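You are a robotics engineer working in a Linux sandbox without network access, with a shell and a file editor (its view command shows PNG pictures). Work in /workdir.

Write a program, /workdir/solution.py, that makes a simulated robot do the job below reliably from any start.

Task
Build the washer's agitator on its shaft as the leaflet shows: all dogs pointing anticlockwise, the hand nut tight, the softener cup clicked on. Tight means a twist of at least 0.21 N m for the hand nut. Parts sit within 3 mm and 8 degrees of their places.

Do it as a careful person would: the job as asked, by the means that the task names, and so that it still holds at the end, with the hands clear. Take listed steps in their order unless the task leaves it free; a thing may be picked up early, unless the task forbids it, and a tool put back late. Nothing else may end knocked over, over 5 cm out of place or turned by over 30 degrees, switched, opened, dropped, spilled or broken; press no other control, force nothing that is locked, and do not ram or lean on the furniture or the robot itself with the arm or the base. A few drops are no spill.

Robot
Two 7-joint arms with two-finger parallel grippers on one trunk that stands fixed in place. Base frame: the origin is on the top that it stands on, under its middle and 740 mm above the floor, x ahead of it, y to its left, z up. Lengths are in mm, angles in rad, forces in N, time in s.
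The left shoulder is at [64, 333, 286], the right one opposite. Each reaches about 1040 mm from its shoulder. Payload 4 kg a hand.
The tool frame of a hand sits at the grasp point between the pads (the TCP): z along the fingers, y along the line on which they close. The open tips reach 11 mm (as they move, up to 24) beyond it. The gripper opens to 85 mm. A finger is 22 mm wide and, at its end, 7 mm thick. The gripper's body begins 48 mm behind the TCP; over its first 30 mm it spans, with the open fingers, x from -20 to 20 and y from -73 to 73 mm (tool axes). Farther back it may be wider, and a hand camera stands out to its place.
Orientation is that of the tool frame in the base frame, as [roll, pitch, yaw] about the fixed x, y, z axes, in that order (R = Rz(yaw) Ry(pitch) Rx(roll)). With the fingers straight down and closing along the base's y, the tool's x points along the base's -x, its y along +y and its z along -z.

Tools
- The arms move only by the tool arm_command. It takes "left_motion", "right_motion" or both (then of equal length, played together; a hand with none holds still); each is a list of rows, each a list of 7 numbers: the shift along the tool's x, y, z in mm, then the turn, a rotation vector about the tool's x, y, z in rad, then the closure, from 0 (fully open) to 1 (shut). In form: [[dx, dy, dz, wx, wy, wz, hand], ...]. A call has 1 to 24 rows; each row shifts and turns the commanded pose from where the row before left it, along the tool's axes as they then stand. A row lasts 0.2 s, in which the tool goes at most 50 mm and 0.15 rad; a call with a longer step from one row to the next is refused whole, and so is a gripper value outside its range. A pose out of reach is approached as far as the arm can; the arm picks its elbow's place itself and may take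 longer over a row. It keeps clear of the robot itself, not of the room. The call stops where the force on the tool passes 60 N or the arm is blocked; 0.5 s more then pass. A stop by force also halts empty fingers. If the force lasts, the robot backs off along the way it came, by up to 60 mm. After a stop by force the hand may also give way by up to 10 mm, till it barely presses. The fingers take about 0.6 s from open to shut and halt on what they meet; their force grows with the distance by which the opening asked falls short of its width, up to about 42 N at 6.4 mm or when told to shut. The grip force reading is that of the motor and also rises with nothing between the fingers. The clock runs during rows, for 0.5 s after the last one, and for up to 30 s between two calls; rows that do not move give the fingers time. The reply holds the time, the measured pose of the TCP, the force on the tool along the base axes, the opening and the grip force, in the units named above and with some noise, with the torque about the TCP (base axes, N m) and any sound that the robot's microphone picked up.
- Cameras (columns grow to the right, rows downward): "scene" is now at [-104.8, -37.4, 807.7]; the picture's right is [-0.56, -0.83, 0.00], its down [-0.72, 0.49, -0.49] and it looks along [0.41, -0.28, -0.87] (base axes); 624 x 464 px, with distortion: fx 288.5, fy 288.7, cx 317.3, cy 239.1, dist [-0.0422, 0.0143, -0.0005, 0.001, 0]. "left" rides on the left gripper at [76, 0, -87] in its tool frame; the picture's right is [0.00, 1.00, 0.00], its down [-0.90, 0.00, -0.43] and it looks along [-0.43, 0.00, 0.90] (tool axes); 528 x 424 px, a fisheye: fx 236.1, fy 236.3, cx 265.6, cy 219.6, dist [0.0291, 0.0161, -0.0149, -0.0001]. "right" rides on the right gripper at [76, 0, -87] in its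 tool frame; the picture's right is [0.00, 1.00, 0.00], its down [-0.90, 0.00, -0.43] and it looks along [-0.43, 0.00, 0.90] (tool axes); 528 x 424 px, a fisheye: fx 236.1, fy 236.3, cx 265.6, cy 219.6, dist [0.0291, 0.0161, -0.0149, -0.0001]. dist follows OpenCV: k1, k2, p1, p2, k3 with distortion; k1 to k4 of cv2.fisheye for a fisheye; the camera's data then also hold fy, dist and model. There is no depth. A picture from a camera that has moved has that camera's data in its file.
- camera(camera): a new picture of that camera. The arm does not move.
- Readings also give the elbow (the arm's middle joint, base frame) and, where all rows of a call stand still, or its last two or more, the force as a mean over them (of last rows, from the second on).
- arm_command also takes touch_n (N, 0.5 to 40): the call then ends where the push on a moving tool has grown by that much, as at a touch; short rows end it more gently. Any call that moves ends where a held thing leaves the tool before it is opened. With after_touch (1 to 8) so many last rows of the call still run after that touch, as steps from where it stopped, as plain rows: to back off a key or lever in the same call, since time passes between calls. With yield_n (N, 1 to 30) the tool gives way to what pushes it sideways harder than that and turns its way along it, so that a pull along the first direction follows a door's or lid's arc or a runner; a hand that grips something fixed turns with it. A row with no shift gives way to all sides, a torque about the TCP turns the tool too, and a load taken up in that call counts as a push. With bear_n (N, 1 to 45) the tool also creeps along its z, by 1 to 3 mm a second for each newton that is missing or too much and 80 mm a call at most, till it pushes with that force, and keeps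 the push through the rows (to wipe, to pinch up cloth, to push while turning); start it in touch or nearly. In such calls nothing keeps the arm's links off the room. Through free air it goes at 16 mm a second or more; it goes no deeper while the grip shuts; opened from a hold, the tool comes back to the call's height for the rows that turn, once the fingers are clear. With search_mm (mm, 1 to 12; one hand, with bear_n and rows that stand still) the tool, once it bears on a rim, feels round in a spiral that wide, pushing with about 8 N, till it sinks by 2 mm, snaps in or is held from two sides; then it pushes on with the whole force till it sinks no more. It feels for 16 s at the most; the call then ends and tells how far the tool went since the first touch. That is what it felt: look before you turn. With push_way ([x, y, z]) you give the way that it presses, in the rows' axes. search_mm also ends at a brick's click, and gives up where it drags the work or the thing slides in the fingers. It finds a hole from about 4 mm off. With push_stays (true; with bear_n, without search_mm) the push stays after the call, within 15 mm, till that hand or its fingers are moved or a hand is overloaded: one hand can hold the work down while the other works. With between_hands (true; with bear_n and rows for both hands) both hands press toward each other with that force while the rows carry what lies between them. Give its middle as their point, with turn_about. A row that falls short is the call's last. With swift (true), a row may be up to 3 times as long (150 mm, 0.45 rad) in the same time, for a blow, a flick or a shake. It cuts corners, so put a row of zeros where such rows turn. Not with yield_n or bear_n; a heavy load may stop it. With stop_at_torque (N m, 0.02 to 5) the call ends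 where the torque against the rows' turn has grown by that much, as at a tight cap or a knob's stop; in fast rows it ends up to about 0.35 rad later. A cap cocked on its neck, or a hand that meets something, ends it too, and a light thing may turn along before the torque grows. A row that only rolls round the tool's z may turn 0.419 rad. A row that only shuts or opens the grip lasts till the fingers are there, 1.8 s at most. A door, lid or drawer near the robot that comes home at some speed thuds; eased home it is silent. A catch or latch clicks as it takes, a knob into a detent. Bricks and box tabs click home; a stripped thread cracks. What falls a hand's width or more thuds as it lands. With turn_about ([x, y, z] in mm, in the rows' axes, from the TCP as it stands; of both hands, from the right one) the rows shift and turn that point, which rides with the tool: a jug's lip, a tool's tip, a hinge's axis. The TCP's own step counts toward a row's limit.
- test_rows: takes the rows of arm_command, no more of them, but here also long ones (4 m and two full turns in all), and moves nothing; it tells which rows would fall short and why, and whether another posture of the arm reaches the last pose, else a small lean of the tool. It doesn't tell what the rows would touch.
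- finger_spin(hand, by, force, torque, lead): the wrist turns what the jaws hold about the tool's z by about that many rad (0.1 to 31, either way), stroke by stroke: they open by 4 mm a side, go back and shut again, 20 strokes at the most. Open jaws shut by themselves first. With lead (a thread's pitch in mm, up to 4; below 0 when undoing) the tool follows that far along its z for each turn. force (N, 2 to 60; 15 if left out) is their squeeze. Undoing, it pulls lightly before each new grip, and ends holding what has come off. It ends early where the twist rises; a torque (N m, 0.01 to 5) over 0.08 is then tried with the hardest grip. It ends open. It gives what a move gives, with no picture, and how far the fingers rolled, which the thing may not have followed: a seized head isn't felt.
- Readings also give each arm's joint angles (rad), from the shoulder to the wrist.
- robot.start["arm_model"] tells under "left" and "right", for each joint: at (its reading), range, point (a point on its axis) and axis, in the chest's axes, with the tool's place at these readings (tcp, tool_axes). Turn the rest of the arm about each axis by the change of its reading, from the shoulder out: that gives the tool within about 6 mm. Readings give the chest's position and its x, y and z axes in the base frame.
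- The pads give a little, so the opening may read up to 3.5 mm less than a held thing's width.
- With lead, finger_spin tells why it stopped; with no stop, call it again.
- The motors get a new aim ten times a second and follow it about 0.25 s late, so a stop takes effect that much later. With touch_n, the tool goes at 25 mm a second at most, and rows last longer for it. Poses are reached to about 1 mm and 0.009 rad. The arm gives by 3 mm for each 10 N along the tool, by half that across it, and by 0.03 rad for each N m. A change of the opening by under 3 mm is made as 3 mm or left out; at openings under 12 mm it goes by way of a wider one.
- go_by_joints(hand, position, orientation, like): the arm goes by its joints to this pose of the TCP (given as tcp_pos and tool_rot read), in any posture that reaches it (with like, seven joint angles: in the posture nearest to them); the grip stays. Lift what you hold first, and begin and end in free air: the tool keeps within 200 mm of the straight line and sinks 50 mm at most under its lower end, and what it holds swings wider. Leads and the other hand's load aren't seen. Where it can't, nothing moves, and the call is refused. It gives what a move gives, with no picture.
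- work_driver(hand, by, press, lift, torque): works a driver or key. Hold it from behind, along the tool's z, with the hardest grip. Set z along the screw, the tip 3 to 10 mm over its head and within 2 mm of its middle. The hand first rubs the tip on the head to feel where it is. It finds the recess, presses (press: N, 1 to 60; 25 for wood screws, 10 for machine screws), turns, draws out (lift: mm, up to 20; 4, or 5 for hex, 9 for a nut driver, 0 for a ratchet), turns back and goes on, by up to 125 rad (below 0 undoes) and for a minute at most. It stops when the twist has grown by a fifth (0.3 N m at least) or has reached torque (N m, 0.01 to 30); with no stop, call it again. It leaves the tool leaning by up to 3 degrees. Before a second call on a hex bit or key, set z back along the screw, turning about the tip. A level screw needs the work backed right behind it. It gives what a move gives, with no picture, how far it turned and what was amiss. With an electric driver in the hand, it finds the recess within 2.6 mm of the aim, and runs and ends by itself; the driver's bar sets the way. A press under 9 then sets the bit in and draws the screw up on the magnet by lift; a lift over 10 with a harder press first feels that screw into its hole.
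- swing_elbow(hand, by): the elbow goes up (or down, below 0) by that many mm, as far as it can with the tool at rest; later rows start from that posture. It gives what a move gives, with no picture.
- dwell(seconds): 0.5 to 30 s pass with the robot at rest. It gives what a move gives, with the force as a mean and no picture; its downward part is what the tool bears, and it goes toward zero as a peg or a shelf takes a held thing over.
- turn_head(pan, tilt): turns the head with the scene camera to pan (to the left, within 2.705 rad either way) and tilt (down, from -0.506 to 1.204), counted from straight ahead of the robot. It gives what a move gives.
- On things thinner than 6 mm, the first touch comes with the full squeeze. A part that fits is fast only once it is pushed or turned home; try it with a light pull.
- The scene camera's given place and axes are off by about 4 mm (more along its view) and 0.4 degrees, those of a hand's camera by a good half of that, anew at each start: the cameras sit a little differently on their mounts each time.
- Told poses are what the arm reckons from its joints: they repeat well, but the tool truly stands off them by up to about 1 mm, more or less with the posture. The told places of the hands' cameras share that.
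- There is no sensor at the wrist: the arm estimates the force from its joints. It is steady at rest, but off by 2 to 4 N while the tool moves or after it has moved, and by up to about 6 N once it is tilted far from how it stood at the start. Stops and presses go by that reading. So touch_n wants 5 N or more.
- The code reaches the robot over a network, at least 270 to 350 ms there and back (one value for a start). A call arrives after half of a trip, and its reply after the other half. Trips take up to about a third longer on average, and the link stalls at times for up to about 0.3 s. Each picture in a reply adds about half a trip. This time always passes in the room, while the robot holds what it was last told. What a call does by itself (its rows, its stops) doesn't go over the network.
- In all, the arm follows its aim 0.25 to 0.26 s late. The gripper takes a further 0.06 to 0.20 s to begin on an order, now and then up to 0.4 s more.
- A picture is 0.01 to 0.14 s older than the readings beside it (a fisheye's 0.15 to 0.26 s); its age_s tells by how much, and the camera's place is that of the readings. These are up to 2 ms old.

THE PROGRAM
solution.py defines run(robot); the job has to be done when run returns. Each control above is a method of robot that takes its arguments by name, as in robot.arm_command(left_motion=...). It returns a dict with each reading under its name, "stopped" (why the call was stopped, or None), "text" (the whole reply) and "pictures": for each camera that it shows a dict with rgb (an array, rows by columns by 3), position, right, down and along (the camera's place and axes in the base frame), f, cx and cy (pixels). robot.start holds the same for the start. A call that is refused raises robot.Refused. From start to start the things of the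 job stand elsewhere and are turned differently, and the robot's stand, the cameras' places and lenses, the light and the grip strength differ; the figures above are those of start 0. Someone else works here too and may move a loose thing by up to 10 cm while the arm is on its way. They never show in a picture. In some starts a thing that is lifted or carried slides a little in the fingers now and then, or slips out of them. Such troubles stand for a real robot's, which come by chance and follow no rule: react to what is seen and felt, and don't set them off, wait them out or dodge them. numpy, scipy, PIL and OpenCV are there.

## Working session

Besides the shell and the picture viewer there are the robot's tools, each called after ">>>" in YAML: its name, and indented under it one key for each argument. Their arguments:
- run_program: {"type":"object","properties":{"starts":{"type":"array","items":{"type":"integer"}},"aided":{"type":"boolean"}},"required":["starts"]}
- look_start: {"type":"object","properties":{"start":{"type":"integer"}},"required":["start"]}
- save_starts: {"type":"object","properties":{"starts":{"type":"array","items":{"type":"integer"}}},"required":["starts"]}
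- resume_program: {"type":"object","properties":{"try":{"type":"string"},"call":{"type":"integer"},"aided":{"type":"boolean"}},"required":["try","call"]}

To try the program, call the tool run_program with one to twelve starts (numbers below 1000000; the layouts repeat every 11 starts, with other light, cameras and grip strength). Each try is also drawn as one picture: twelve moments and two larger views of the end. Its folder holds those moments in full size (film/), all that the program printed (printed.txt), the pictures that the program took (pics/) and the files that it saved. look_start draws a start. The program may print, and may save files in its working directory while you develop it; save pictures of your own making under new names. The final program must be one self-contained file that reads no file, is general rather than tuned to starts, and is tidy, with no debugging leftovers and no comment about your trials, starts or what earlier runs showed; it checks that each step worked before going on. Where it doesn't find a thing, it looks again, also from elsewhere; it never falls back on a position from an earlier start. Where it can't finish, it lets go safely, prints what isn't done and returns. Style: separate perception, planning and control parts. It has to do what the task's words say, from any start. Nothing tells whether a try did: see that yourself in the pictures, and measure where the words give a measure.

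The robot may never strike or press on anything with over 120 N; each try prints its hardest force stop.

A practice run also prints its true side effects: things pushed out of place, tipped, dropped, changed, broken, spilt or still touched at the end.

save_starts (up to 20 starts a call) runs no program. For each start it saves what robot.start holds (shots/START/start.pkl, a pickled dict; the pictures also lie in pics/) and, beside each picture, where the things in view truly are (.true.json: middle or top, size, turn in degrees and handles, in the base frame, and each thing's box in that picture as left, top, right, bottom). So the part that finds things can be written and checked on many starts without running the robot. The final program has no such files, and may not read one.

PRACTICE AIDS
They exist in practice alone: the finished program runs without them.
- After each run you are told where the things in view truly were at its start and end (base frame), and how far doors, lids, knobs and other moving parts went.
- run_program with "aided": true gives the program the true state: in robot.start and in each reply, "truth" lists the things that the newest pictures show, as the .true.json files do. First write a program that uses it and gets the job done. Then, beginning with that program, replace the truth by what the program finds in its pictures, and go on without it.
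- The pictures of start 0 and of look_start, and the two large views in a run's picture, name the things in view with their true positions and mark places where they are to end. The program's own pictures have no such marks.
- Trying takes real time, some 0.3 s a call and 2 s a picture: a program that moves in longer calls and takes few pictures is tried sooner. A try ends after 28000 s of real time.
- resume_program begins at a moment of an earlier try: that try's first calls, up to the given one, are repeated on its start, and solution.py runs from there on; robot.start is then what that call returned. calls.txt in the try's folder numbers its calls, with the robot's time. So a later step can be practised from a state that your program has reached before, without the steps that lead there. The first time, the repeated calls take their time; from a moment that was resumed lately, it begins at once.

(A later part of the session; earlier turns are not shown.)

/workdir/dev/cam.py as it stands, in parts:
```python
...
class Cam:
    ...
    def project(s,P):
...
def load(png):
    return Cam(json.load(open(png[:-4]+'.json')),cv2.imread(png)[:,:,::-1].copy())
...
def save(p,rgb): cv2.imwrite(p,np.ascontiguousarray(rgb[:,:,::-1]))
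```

View /workdir/tmp/a.png

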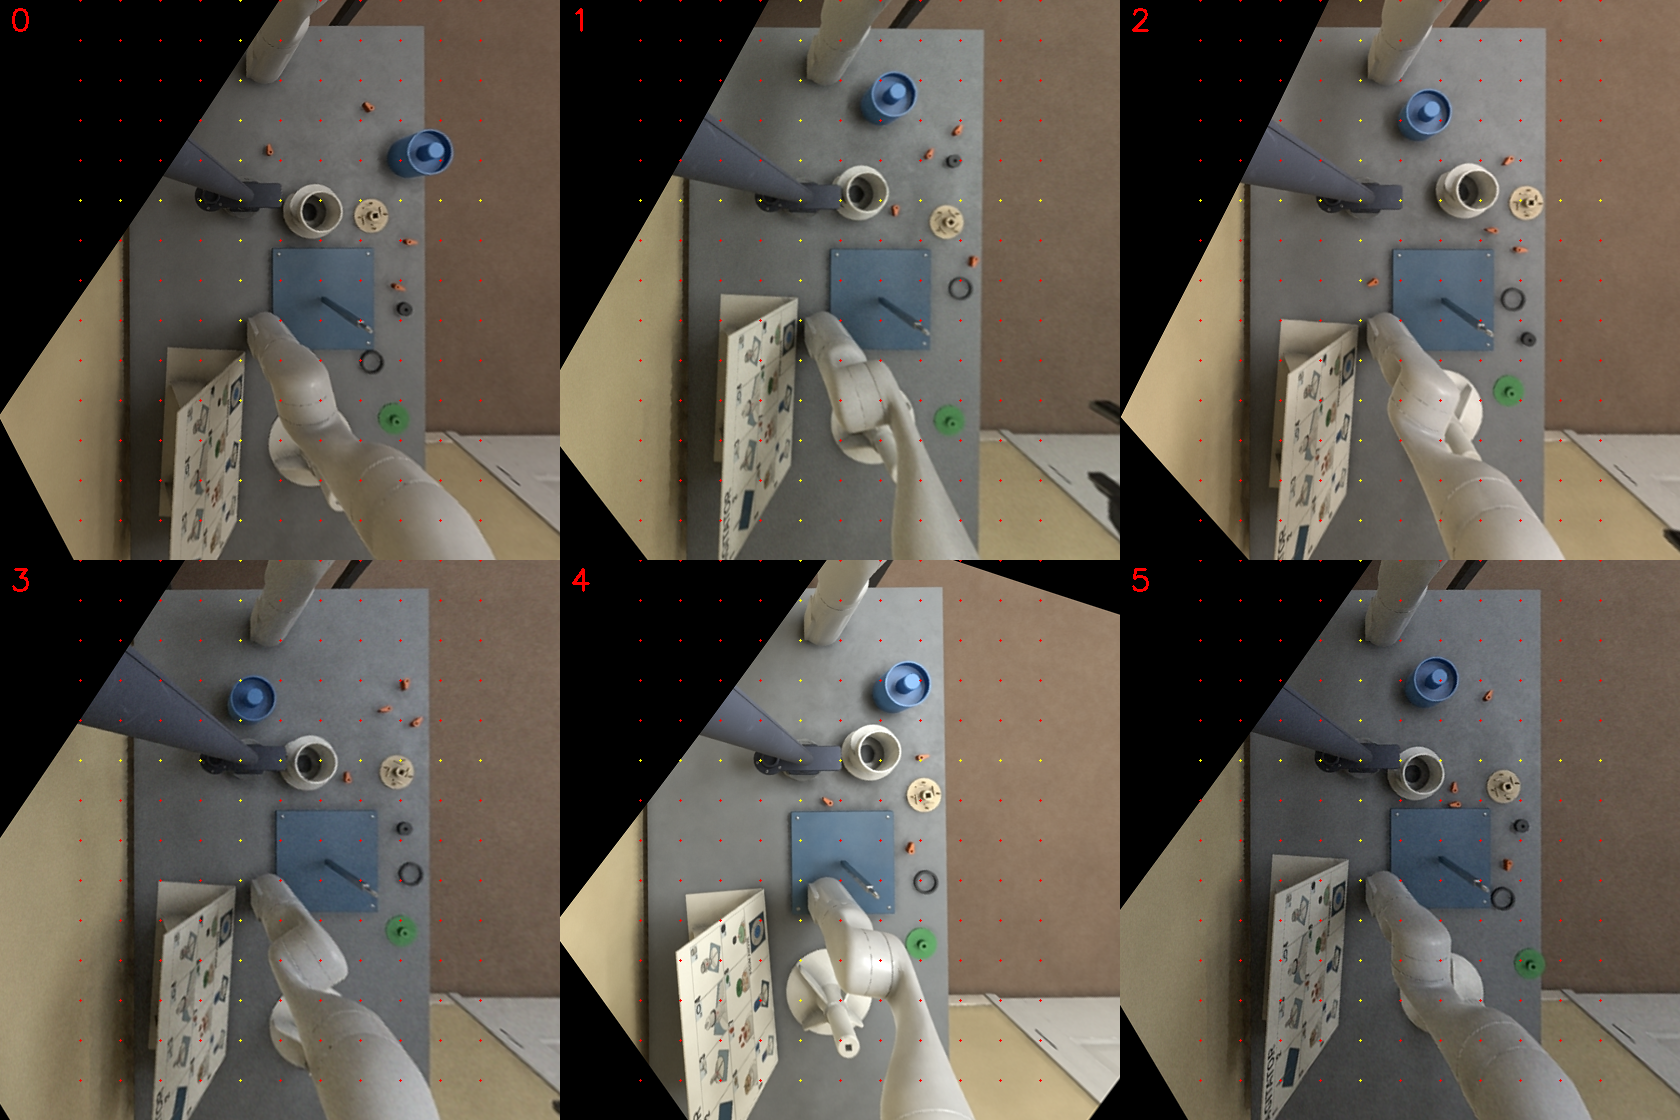

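View /workdir/tmp/c.png

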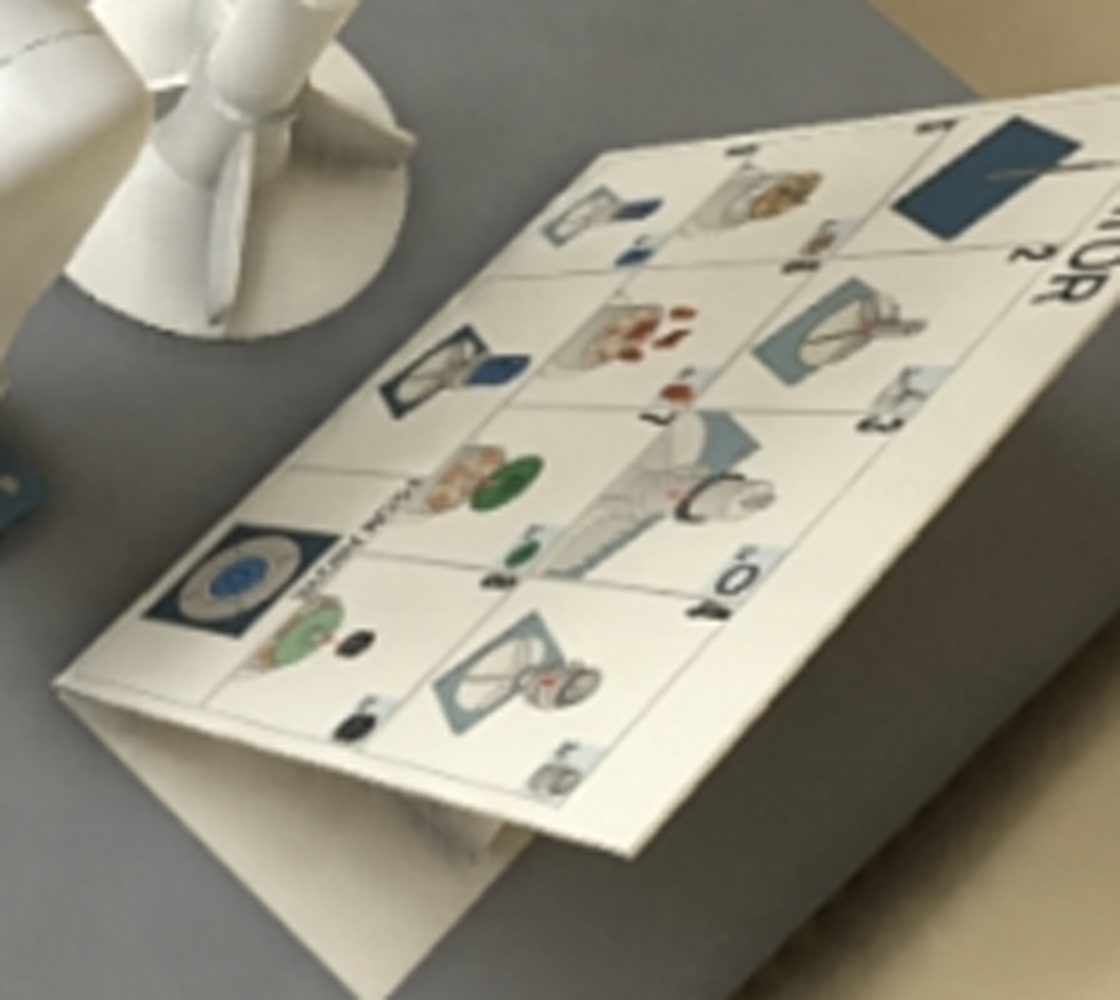

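```bash
cd /workdir; cat > dev/ex0.py <<'EOF'
import numpy as np, math
from scipy.spatial.transform import Rotation as Rot
def down(yaw, tilt=0.0):
    """tool down, x axis towards heading yaw (deg); tilt leans the fingers toward -x of the tool"""
    a=math.radians(yaw)
    x=np.array([math.cos(a),math.sin(a),0]); z=np.array([0,0,-1.0])
    R=np.stack([x,np.cross(z,x),z],1)
    return R@Rot.from_rotvec([0,-math.radians(tilt),0]).as_matrix()
class B:
    def __init__(s,robot):
        s.r=robot; s.last=robot.start; s.g={'left':0.0,'right':0.0}
    def pose(s,h):
        return np.array(s.last[h+'_tcp_pos'],float), Rot.from_euler('xyz',s.last[h+'_tool_rot']).as_matrix()
    def call(s,name,**k):
        r=getattr(s.r,name)(**k)
        if 'left_tcp_pos' in r: s.last=r
        return r
    def rows(s,h,p,R=None,g=None,step=45,n=None):
        p0,R0=s.pose(h); p=np.array(p,float); R=R0 if R is None else R
        if g is not None: s.g[h]=g
        w=Rot.from_matrix(R0.T@R).as_rotvec()
        n=n or max(1,math.ceil(np.linalg.norm(p-p0)/step),math.ceil(np.linalg.norm(w)/0.14))
        out=[]
        for i in range(n):
            Ri=R0@Rot.from_rotvec(w*i/n).as_matrix()
            out.append([*map(float,Ri.T@(p-p0)/n),*map(float,w/n),s.g[h]])
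        return out
    def move(s,h,p,R=None,g=None,step=45,n=None,**k):
        rows=s.rows(h,p,R,g,step,n)
        for i in range(0,len(rows),24):
            r=s.call('arm_command',**{h+'_motion':rows[i:i+24]},**k)
        s.rep(h,p,r); return r
    def rep(s,h,p,r):
        print(h,'to',np.round(p,1),'at',r[h+'_tcp_pos'],r[h+'_tool_rot'],'F',r[h+'_contact_force'],'w',r[h+'_grip_width'],'q',r[h+'_joint angles'],r['stopped'],list(r.get('pictures',{})),'t',r['t'])
    def joints(s,h,p,R,like=None):
        k={} if like is None else {'like':like}
        r=s.call('go_by_joints',hand=h,position=[float(v) for v in p],orientation=[float(v) for v in Rot.from_matrix(R).as_euler('xyz')],**k)
        s.rep(h,p,r); return r
    def pic(s,c):
        r=s.r.camera(camera=c); print('pic',c); return r
EOF
cat dev/ex0.py > solution.py; cat >> solution.py <<'EOF'
def run(robot):
    b=B(robot)
    print([m for m in dir(robot) if not m.startswith('_')])
    r=b.move('right',[330,-560,400],down(180))
    print(r['text']); print({k:v for k,v in r.items() if k not in('text','pictures')})
    r=b.pic('right'); print(r['text']); print(list(r))
    r=b.joints('right',[100,-580,330],down(0,30)); print(r['text'])
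    b.pic('right')
    for y,z,x in [(-500,270,-10),(-660,270,-10),(-660,215,20),(-500,215,20)]:
        b.move('right',[x,y,z],down(0,30)); b.pic('right')
    b.move('right',[200,-600,400],down(0,0))
    r=robot.test_rows(left_motion=[[0,0,100,0,0,0,0]]); print(r)
EOF
```

```text
(no output)
```

>>> run_program:
  starts: [0]

```text
start 0: the program ran to its end; ended at 25 s after 14 calls; force stops 0; side effects: none; picture: runs/003_start0/film.png
truly, at the start (base frame, mm): vaned base middle [171.0, -612.0, 83.0], turned 70.0 degrees; thrust ring middle [323.0, -409.0, 4.0], turned 33.0 degrees; spiral auger middle [165.0, -35.0, 47.0], turned 94.0 degrees; drive cam middle [321.0, -45.0, 12.0], turned 97.0 degrees; agitator dog middle [68.0, 118.0, 9.0], turned 15.0 degrees; agitator dog middle [386.0, -222.0, 9.0], turned -106.0 degrees; agitator dog middle [311.0, 223.0, 9.0], turned 51.0 degrees; agitator dog middle [416.0, -110.0, 9.0], turned -92.0 degrees; dog retainer middle [378.0, -551.0, 8.0], turned -159.0 degrees; hand nut middle [401.0, -276.0, 9.0], turned -53.0 degrees; softener cup middle [417.0, 99.0, 48.0], turned 148.0 degrees
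truly, at the end (base frame, mm): vaned base middle [171.0, -612.0, 83.0], turned 70.0 degrees; thrust ring middle [323.0, -409.0, 4.0], turned 33.0 degrees; spiral auger middle [165.0, -35.0, 47.0], turned 94.0 degrees; drive cam middle [321.0, -45.0, 12.0], turned 97.0 degrees; agitator dog middle [68.0, 118.0, 9.0], turned 15.0 degrees; agitator dog middle [386.0, -222.0, 9.0], turned -106.0 degrees; agitator dog middle [311.0, 223.0, 9.0], turned 51.0 degrees; agitator dog middle [416.0, -110.0, 9.0], turned -92.0 degrees; dog retainer middle [378.0, -551.0, 8.0], turned -159.0 degrees; hand nut middle [401.0, -276.0, 9.0], turned -53.0 degrees; softener cup middle [417.0, 99.0, 48.0], turned 148.0 degrees; leaflet middle [-100.0, -586.0, 133.0], turned 87.0 degrees
lbow': [181.9, 187.0, 662.0], 'right_tcp_pos': [331.1, -559.1, 399.7], 'right_tool_rot': [-3.14, -0.002, -3.14], 'right_contact_force': [0.0, -0.5, -0.6], 'right_moment': [0.04, 0.06, 0.08], 'right_grip_width': 85.3, 'right_grasp_force': 0.0, 'right_joint angles': [0.045, 0.106, 0.86, 1.482, -0.079, 1.588, -2.33], 'right_elbow': [109.9, -335.2, 703.9], "right joints allow a turn about the tool's z of": [0.698, -5.411], 'chest position': [0.0, -0.1, 285.8], 'chest axes': [[1.0, 0.0, 0.0], [0.0, 1.0, 0.0], [0.0, 0.0, 1.0]], 'head pan, tilt': [-0.595, 1.056]}
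pic right
taken
['stopped', 'text', 'taken', 'pictures']
right to [ 100 -580  330] at [99.6, -580.2, 329.4] [3.138, 0.527, -0.005] F [-0.5, 0.0, 0.9] w 85.3 q [-0.841, 0.051, 0.075, 1.873, 0.407, 1.559, 0.836] None [] t 13.4
t: 13.4
left_tcp_pos: [374.1, -41.6, 451.4]
left_tool_rot: [3.142, 0.0, -3.141]
left_contact_force: [0.2, -0.1, -0.1]
left_moment: [0.03, 0.03, -0.03]
left_grip_width: 85.3
left_grasp_force: 0.1
left_joint angles: [0.892, 0.463, 0.056, 0.791, -0.026, 1.89, 2.292]
left_elbow: [181.9, 187.0, 662.0]
right_tcp_pos: [99.6, -580.2, 329.4]
right_tool_rot: [3.138, 0.527, -0.005]
right_contact_force: [-0.5, 0.0, 0.9]
right_moment: [-0.04, -0.24, 0.05]
right_grip_width: 85.3
right_grasp_force: 0.2
right_joint angles: [-0.841, 0.051, 0.075, 1.873, 0.407, 1.559, 0.836]
right_elbow: [71.1, -350.0, 706.0]
chest position: [0.0, -0.1, 285.8]
chest axes: [[1.0, 0.0, 0.0], [0.0, 1.0, 0.0], [0.0, 0.0, 1.0]]
head pan, tilt: [-0.595, 1.056]
pic right
right to [ -10 -500  270] at [-9.8, -499.7, 270.9] [3.141, 0.522, 0.002] F [-0.8, -1.8, 0.4] w 85.3 q [-1.04, -0.197, 0.061, 2.299, 0.487, 1.326, 0.911] None [] t 15.7
pic right
right to [ -10 -660  270] at [-10.2, -660.7, 268.6] [-3.133, 0.522, 0.004] F [2.2, -0.7, 0.8] w 85.3 q [-1.129, 0.176, 0.232, 1.944, 0.504, 1.201, 1.133] None [] t 17.9
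pic right
right to [  20 -660  215] at [20.6, -659.7, 214.9] [-3.14, 0.524, 0.003] F [1.6, 0.1, 0.3] w 85.3 q [-1.068, 0.272, 0.209, 2.026, 0.51, 1.073, 0.979] None [] t 19.8
pic right
right to [  20 -500  215] at [19.3, -499.9, 214.0] [3.133, 0.52, 0.0] F [0.6, -0.8, 0.7] w 85.3 q [-0.881, -0.049, 0.098, 2.41, 0.485, 1.131, 0.693] None [] t 21.9
pic right
right to [ 200 -600  400] at [201.2, -601.5, 399.7] [-3.136, 0.004, -0.003] F [0.7, 2.1, 0.8] w 85.3 q [-0.867, -0.021, 0.223, 1.583, 0.005, 1.587, 1.086] None [] t 24.7
{'stopped': None, 'text': 'every row is in reach', 'every row is in reach': '', 'pictures': {}}
```

```bash
cd /workdir; ls runs/003_start0 runs/003_start0/pics; head -c 2500 runs/003_start0/printed.txt; cat runs/003_start0/calls.txt
```

```text
runs/003_start0:
calls.txt
film
film.png
pics
printed.txt
solution.py

runs/003_start0/pics:
000_left.json
000_left.png
000_right.json
000_right.png
000_scene.json
000_scene.png
002_right.json
002_right.png
005_right.json
005_right.png
007_right.json
007_right.png
009_right.json
009_right.png
012_right.json
012_right.png
014_right.json
014_right.png
['Refused', 'start']
right to [ 330 -560  400] at [331.1, -559.1, 399.7] [-3.14, -0.002, -3.14] F [0.0, -0.5, -0.6] w 85.3 q [0.045, 0.106, 0.86, 1.482, -0.079, 1.588, -2.33] None [] t 2.0
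t: 2.0
left_tcp_pos: [374.2, -41.6, 451.4]
left_tool_rot: [3.142, 0.0, -3.141]
left_contact_force: [0.0, -0.1, -0.1]
left_moment: [0.03, 0.01, -0.03]
left_grip_width: 85.3
left_grasp_force: 0.1
left_joint angles: [0.892, 0.463, 0.056, 0.791, -0.026, 1.89, 2.292]
left_elbow: [181.9, 187.0, 662.0]
right_tcp_pos: [331.1, -559.1, 399.7]
right_tool_rot: [-3.14, -0.002, -3.14]
right_contact_force: [0.0, -0.5, -0.6]
right_moment: [0.04, 0.06, 0.08]
right_grip_width: 85.3
right_grasp_force: 0.0
right_joint angles: [0.045, 0.106, 0.86, 1.482, -0.079, 1.588, -2.33]
right_elbow: [109.9, -335.2, 703.9]
right joints allow a turn about the tool's z of: [0.698, -5.411]
chest position: [0.0, -0.1, 285.8]
chest axes: [[1.0, 0.0, 0.0], [0.0, 1.0, 0.0], [0.0, 0.0, 1.0]]
head pan, tilt: [-0.595, 1.056]
{'stopped': None, 't': 2.0, 'left_tcp_pos': [374.2, -41.6, 451.4], 'left_tool_rot': [3.142, 0.0, -3.141], 'left_contact_force': [0.0, -0.1, -0.1], 'left_moment': [0.03, 0.01, -0.03], 'left_grip_width': 85.3, 'left_grasp_force': 0.1, 'left_joint angles': [0.892, 0.463, 0.056, 0.791, -0.026, 1.89, 2.292], 'left_elbow': [181.9, 187.0, 662.0], 'right_tcp_pos': [331.1, -559.1, 399.7], 'right_tool_rot': [-3.14, -0.002, -3.14], 'right_contact_force': [0.0, -0.5, -0.6], 'right_moment': [0.04, 0.06, 0.08], 'right_grip_width': 85.3, 'right_grasp_force': 0.0, 'right_joint angles': [0.045, 0.106, 0.86, 1.482, -0.079, 1.588, -2.33], 'right_elbow': [109.9, -335.2, 703.9], "right joints allow a turn about the tool's z of": [0.698, -5.411], 'chest position': [0.0, -0.1, 285.8], 'chest axes': [[1.0, 0.0, 0.0], [0.0, 1.0, 0.0], [0.0, 0.0, 1.0]], 'head pan, tilt': [-0.595, 1.056]}
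pic right
taken
['stopped', 'text', 'taken', 'pictures']
right to [ 100 -580  330] at [99.6, -580.2, 329.4] [3.138, 0.527, -0.005] F [-0.5, 0.0, 0.9] w 85.3 q [-0.841, 0.051, 0.075, 1.873, 0.407, 1.559, 0.836] None [] t 13.4
t: 13.4
left_tcp_pos: [374.1, -41.6, 451.4]
left_tool_rot: [3.142, 0.0, -3.141]
left_contact_force: [0.2, -0.1, -0.1]
left_moment: [0.03, 0.03, -0.03]
left_grip_width: 85.3
left_grasp_force: 0.1
left_joint angles: [0.892, 0.463, 0.056, 0.791, -0.026, 1.89, 2.292]
left_elbow: [181.9, 187.0, 662.0]
right_tcp_pos: [99.6, -580.2, 329.4]
right_tool_rot: [3.138, 0.527, -0.005]
right_contact_force: [-0.5, 0.0, 0.9]
right1 2.0 s arm_command
2 2.4 s camera
3 13.4 s go_by_joints
4 13.8 s camera
5 15.7 s arm_command
6 16.1 s camera
7 17.9 s arm_command
8 18.3 s camera
9 19.8 s arm_command
10 20.1 s camera
11 21.9 s arm_command
12 22.3 s camera
13 24.7 s arm_command
14 25.1 s test_rows
```

View /workdir/runs/003_start0/film.png

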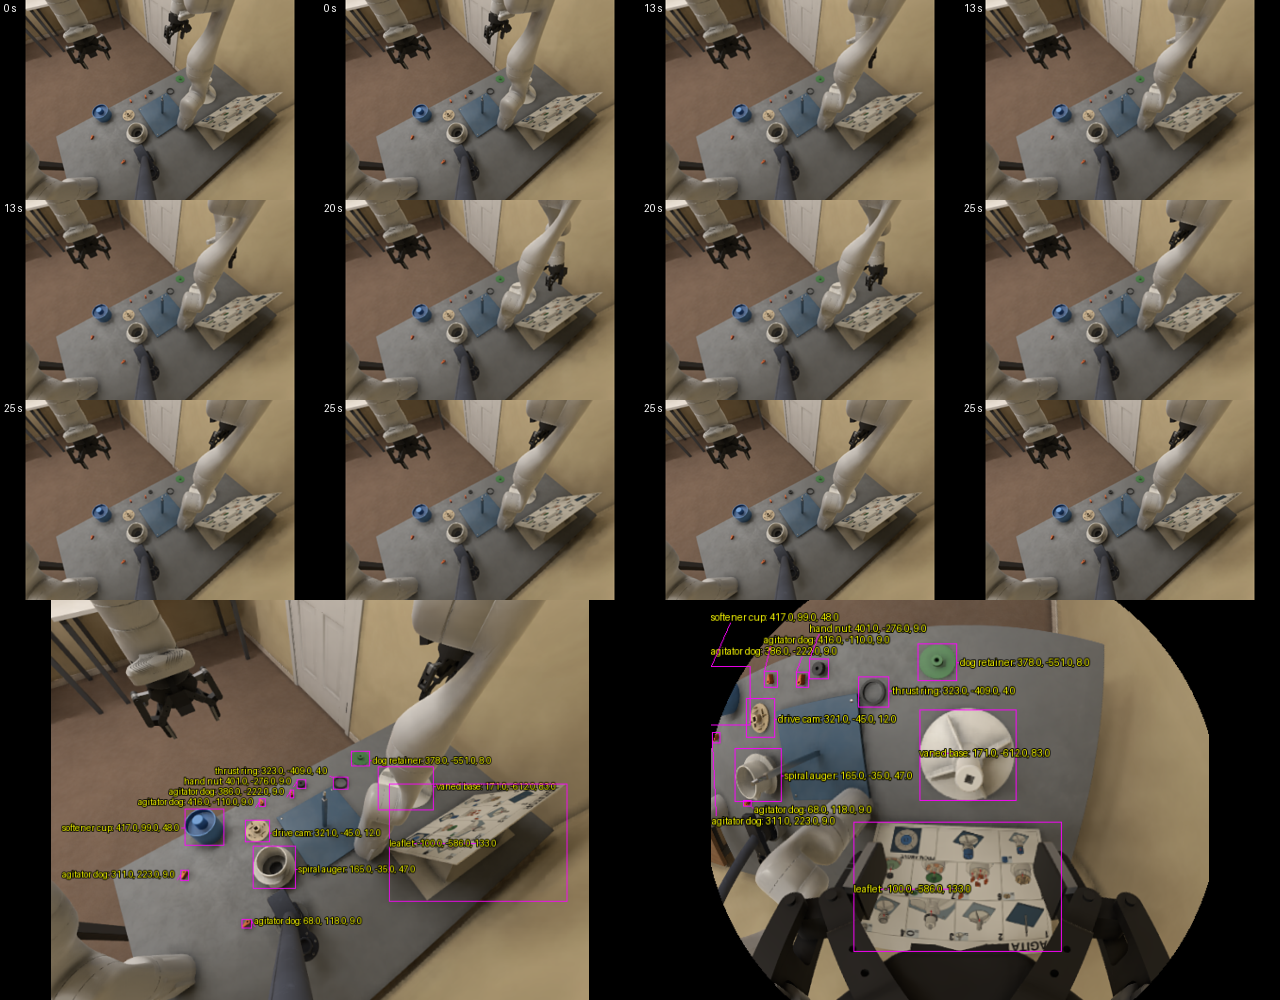

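```bash
cd /workdir/dev; cat >> cam.py <<'EOF'
def plane_view(c,o,u,v,w,h,res):
    o,u,v=map(lambda a:np.array(a,float),(o,u,v))
    a=(np.arange(int(w/res))-w/res/2)*res; b=(np.arange(int(h/res))-h/res/2)*res
    A,Bb=np.meshgrid(a,b); uv=c.project(o+A[...,None]*u+Bb[...,None]*v).astype(np.float32)
    return cv2.remap(c.rgb,uv[...,0],uv[...,1],cv2.INTER_CUBIC)
def look(c,P,fov=60,n=600):
    d=np.array(P,float)-c.pos; L=np.linalg.norm(d); d/=L
    u=c.R[:,0]-d*(d@c.R[:,0]); u/=np.linalg.norm(u); v=np.cross(d,u)
    return plane_view(c,P,u,v,fov,fov,fov/n)
def grid(ims,cols):
    ims=list(ims)
    while len(ims)%cols: ims.append(ims[0]*0)
    return np.vstack([np.hstack(ims[i:i+cols]) for i in range(0,len(ims),cols)])
EOF
python3 -c "
from cam import *
import glob
ims=[]
for f in ['007','009','012','005']:
    c=load(f'../runs/003_start0/pics/{f}_right.png')
    ims.append(plane_view(c,(-75,-586,133),(0.05,1,0),(0.5,0,-0.866),460,340,0.5))
save('../tmp/a.png',grid(ims,2))
"
```

```text
(no output)
```

View /workdir/tmp/a.png

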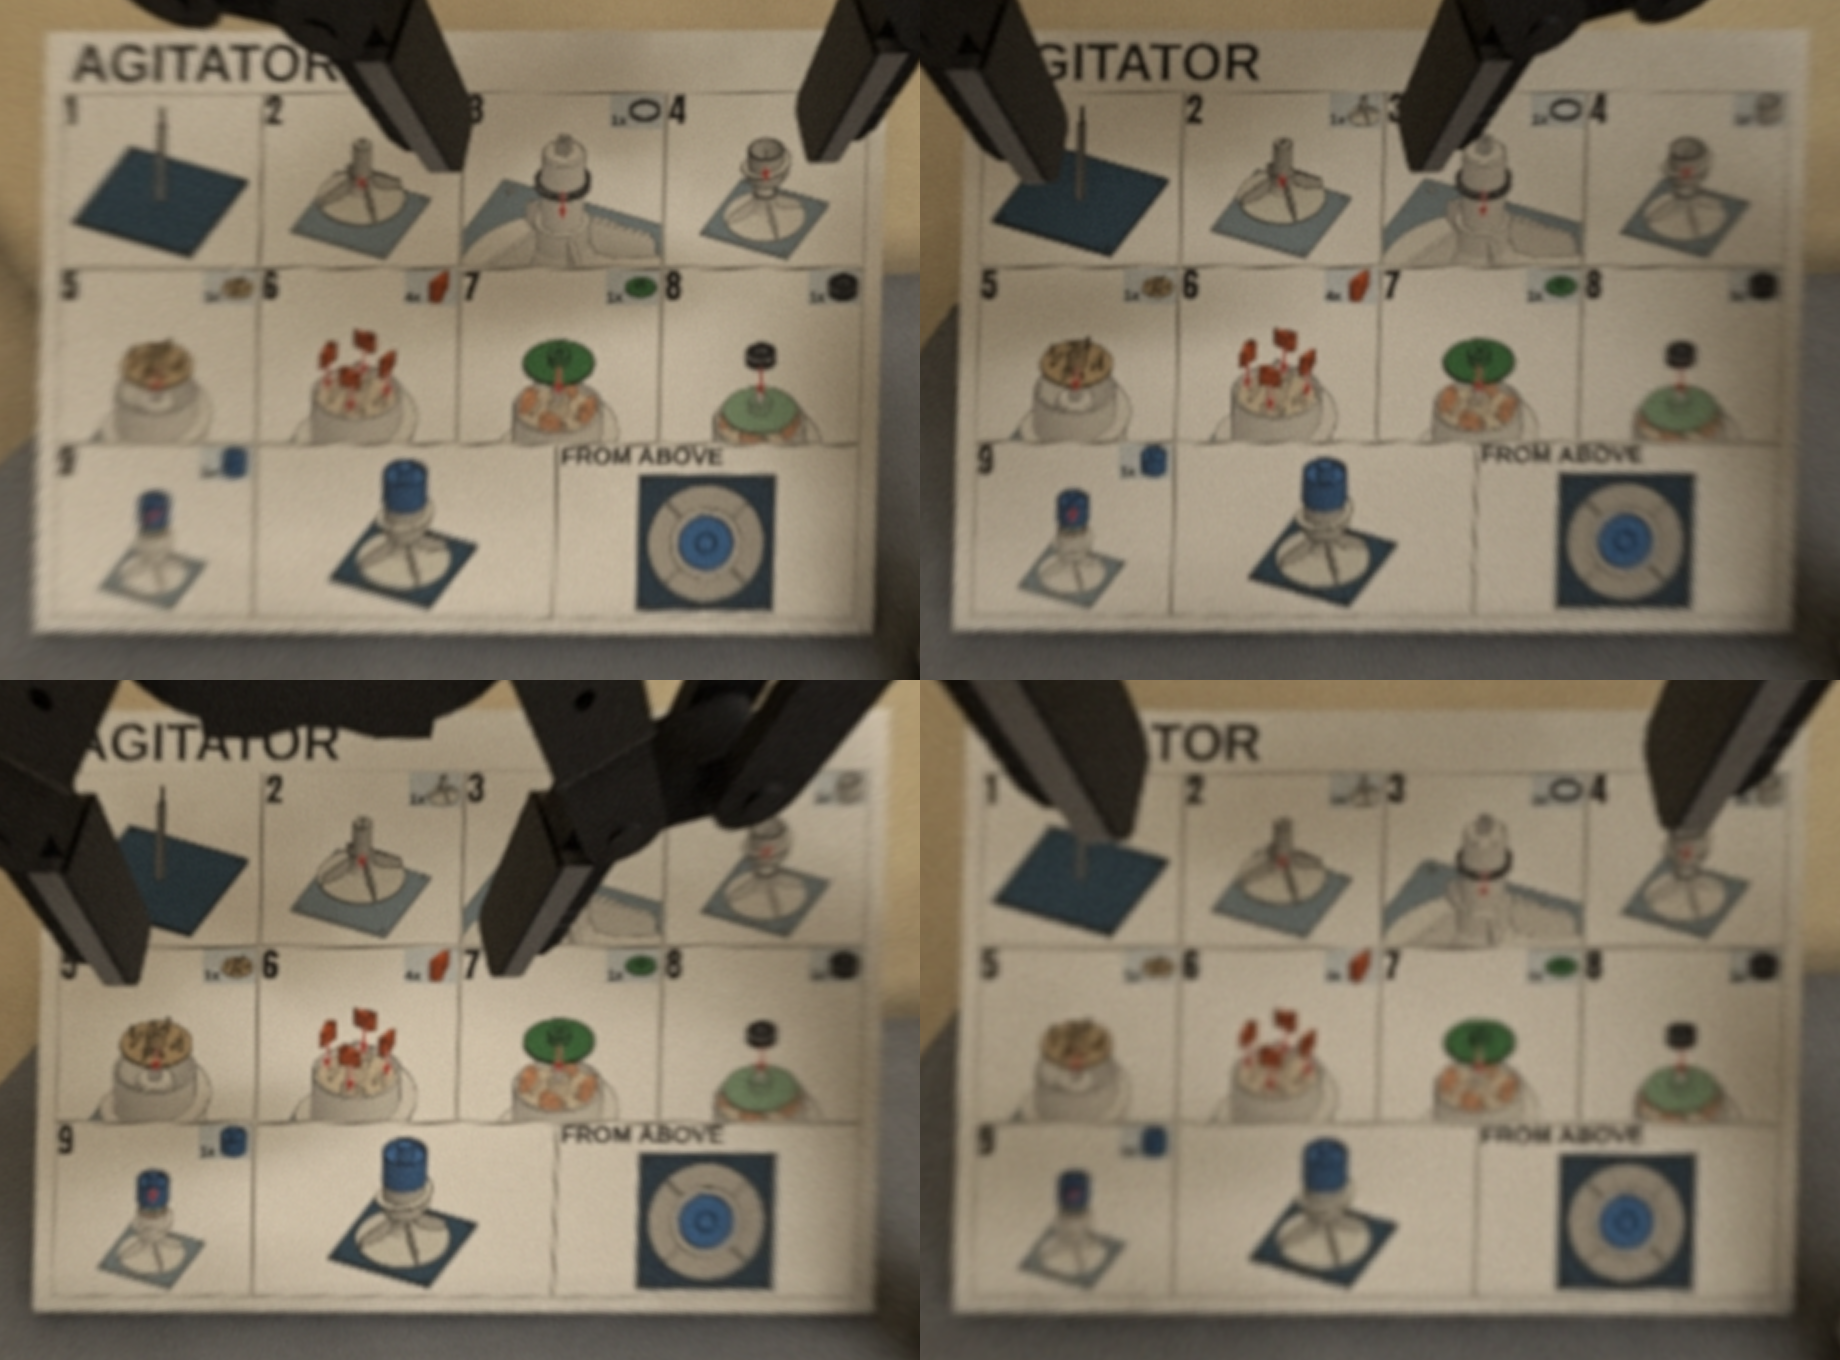

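```bash
cd /workdir; cat dev/ex0.py > solution.py; cat >> solution.py <<'EOF'
def over(b,h,P,yaw,ztcp,off=60):
    a=math.radians(yaw)
    b.move(h,[P[0]-off*math.cos(a),P[1]-off*math.sin(a),ztcp],down(yaw)); b.pic(h)
def run(robot):
    b=B(robot)
    h='right'
    over(b,h,(171,-612),180,260)
    over(b,h,(171,-612),180,190,76)
    over(b,h,(171,-612),180,140,120)
    b.move(h,[400,-612,140],down(180))
    over(b,h,(378,-551),180,40,70)
    over(b,h,(378,-551),180,40,10)
    over(b,h,(323,-409),180,40,70)
    over(b,h,(323,-409),180,40,10)
    over(b,h,(401,-276),180,40,70)
    over(b,h,(401,-276),180,40,10)
    over(b,h,(386,-222),180,35,70)
    over(b,h,(386,-222),180,35,10)
    b.move(h,[400,-300,300],down(180))
    b.move(h,[300,-600,400],down(180))
    h='left'
    b.move(h,[300,-200,300],down(180))
    over(b,h,(205,-248),180,240,76)
    over(b,h,(205,-248),180,170,76)
    over(b,h,(205,-248),180,150,30+76)
    b.move(h,[320,-200,150],down(180))
    over(b,h,(165,-35),180,150,76)
    over(b,h,(165,-35),180,112,76)
    over(b,h,(165,-35),180,112,20)
    b.move(h,[330,-35,115],down(180))
    over(b,h,(321,-45),180,42,76)
    over(b,h,(321,-45),180,42,40)
    over(b,h,(321,-45),180,42,5)
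    over(b,h,(416,-110),180,20,76)
    b.move(h,[500,-110,140],down(180))
    over(b,h,(417,99),180,130,76)
    over(b,h,(417,99),180,130,0)
    b.move(h,[550,99,130],down(180))
    b.move(h,[550,99,40],down(180,-30)); b.pic(h)
    b.move(h,[550,99,200],down(180))
EOF
```

```text
(no output)
```

>>> run_program:
  starts: [0]

```text
start 0: the program ran to its end; ended at 70 s after 57 calls; force stops 0; side effects: none; picture: runs/004_start0/film.png
truly, at the start (base frame, mm): vaned base middle [171.0, -612.0, 83.0], turned 70.0 degrees; thrust ring middle [323.0, -409.0, 4.0], turned 33.0 degrees; spiral auger middle [165.0, -35.0, 47.0], turned 94.0 degrees; drive cam middle [321.0, -45.0, 12.0], turned 97.0 degrees; agitator dog middle [68.0, 118.0, 9.0], turned 15.0 degrees; agitator dog middle [386.0, -222.0, 9.0], turned -106.0 degrees; agitator dog middle [311.0, 223.0, 9.0], turned 51.0 degrees; agitator dog middle [416.0, -110.0, 9.0], turned -92.0 degrees; dog retainer middle [378.0, -551.0, 8.0], turned -159.0 degrees; hand nut middle [401.0, -276.0, 9.0], turned -53.0 degrees; softener cup middle [417.0, 99.0, 48.0], turned 148.0 degrees
truly, at the end (base frame, mm): vaned base middle [171.0, -612.0, 83.0], turned 70.0 degrees; thrust ring middle [323.0, -409.0, 4.0], turned 33.0 degrees; spiral auger middle [165.0, -35.0, 47.0], turned 94.0 degrees; drive cam middle [321.0, -45.0, 12.0], turned 97.0 degrees; agitator dog middle [68.0, 118.0, 9.0], turned 15.0 degrees; agitator dog middle [386.0, -222.0, 9.0], turned -106.0 degrees; agitator dog middle [311.0, 223.0, 9.0], turned 51.0 degrees; agitator dog middle [416.0, -110.0, 9.0], turned -92.0 degrees; dog retainer middle [378.0, -551.0, 8.0], turned -159.0 degrees; hand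 nut middle [401.0, -276.0, 9.0], turned -53.0 degrees; softener cup middle [417.0, 99.0, 48.0], turned 148.0 degrees
138] F [1.2, 1.9, 0.6] w 85.3 q [1.124, 0.796, 0.019, 1.171, -0.007, 1.175, 2.037] None [] t 40.8
left to [241. -35. 150.] at [240.5, -34.8, 150.4] [-3.136, -0.003, -3.136] F [-0.1, 0.3, -0.1] w 85.3 q [1.101, 0.421, -0.003, 1.881, -0.003, 0.836, 2.033] None [] t 42.6
pic left
left to [241. -35. 112.] at [240.6, -35.3, 111.5] [3.135, 0.0, 3.136] F [0.4, 0.4, 0.3] w 85.3 q [1.103, 0.497, -0.01, 1.918, 0.012, 0.733, 2.025] None [] t 44.2
pic left
left to [185. -35. 112.] at [185.8, -34.6, 112.2] [-3.138, 0.006, -3.135] F [1.4, -0.6, 0.2] w 85.3 q [1.241, 0.452, 0.003, 1.998, 0.003, 0.686, 1.895] None [] t 46.0
pic left
left to [330 -35 115] at [328.8, -35.6, 114.1] [-3.141, -0.005, 3.141] F [0.1, 0.7, 0.6] w 85.3 q [0.941, 0.569, 0.016, 1.761, -0.017, 0.815, 2.224] None [] t 48.9
left to [397. -45.  42.] at [396.8, -45.2, 40.8] [3.14, -0.009, -3.142] F [-0.6, 0.7, -0.7] w 85.3 q [0.829, 0.782, -0.005, 1.628, -0.003, 0.738, 2.309] None [] t 50.4
pic left
left to [361. -45.  42.] at [361.6, -44.1, 42.6] [3.14, 0.008, -3.14] F [1.1, -1.6, 0.6] w 85.3 q [0.909, 0.737, 0.021, 1.73, -0.01, 0.67, 2.255] None [] t 51.9
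pic left
left to [326. -45.  42.] at [325.9, -45.5, 42.1] [-3.138, 0.004, 3.135] F [0.2, -0.4, -0.8] w 85.3 q [0.958, 0.707, 0.009, 1.806, -0.009, 0.623, 2.204] None [] t 53.4
pic left
left to [ 492. -110.   20.] at [492.6, -109.0, 18.6] [3.14, -0.009, 3.141] F [0.2, -0.5, 0.3] w 85.3 q [0.789, 1.023, 0.0, 1.147, -0.007, 0.981, 2.358] None [] t 55.6
pic left
left to [ 500 -110  140] at [498.4, -110.4, 140.3] [3.138, 0.002, -3.133] F [1.1, -0.6, -1.2] w 85.3 q [0.794, 0.881, 0.016, 1.026, -0.009, 1.236, 2.353] None [] t 57.6
left to [493.  99. 130.] at [495.5, 98.8, 129.4] [-3.14, 0.004, -3.142] F [0.6, -1.3, 1.3] w 85.3 q [0.485, 0.613, 0.002, 1.613, -0.002, 0.913, 2.658] None [] t 60.2
pic left
left to [417.  99. 130.] at [417.4, 99.9, 129.6] [-3.14, 0.0, 3.135] F [-1.3, -2.0, -0.1] w 85.3 q [0.548, 0.49, -0.028, 1.845, 0.016, 0.806, 2.566] None [] t 62.7
pic left
left to [550  99 130] at [548.4, 98.8, 130.5] [3.14, -0.004, -3.141] F [-0.7, 1.3, -0.1] w 85.3 q [0.442, 0.709, 0.002, 1.414, -0.002, 1.023, 2.704] None [] t 65.4
left to [550  99  40] at [551.2, 99.2, 40.3] [-3.14, -0.522, -3.138] F [-1.5, -1.5, 0.3] w 85.3 q [0.314, 1.223, -0.082, 0.747, -0.103, 1.662, 2.793] None [] t 67.1
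pic left
left to [550  99 200] at [549.7, 98.3, 198.4] [-3.14, 0.0, 3.14] F [0.6, -0.8, 0.5] w 85.3 q [0.384, 0.639, -0.096, 1.314, 0.061, 1.19, 2.66] None [] t 70.0
```

```bash
cd /workdir/dev; ls ../runs/004_start0/pics/*.png | xargs -n1 basename | tr '\n' ' '; python3 -c "
from cam import *
import glob
fs=sorted(glob.glob('../runs/004_start0/pics/*_right.png'))[1:]
T=[((171,-612,100),220),((171,-612,140),160),((171,-612,90),240),((378,-551,8),100),((378,-551,8),100),((323,-409,4),80),((323,-409,4),80),((401,-276,9),50),((401,-276,9),50),((386,-222,9),50),((386,-222,9),50)]
save('../tmp/a.png',grid([look(load(f),P,fov,450) for f,(P,fov) in zip(fs,T)],4))
fs=sorted(glob.glob('../runs/004_start0/pics/*_left.png'))[1:]
T=[((205,-248,190),70),((205,-248,190),70),((205,-248,170),140),((165,-35,60),160),((165,-35,60),160),((165,-35,60),160),((321,-45,12),100),((321,-45,12),100),((321,-45,12),100),((416,-110,9),50),((417,99,70),130),((417,99,60),150),((417,99,48),150)]
save('../tmp/b.png',grid([look(load(f),P,fov,450) for f,(P,fov) in zip(fs,T)],4))
"
```

```text
000_left.png 000_right.png 000_scene.png 002_right.png 004_right.png 007_right.png 010_right.png 013_right.png 015_right.png 018_right.png 020_right.png 022_right.png 025_right.png 027_right.png 033_left.png 036_left.png 038_left.png 042_left.png 044_left.png 046_left.png 050_left.png 052_left.png 054_left.png 057_left.png 060_left.png 063_left.png 066_left.png 
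```

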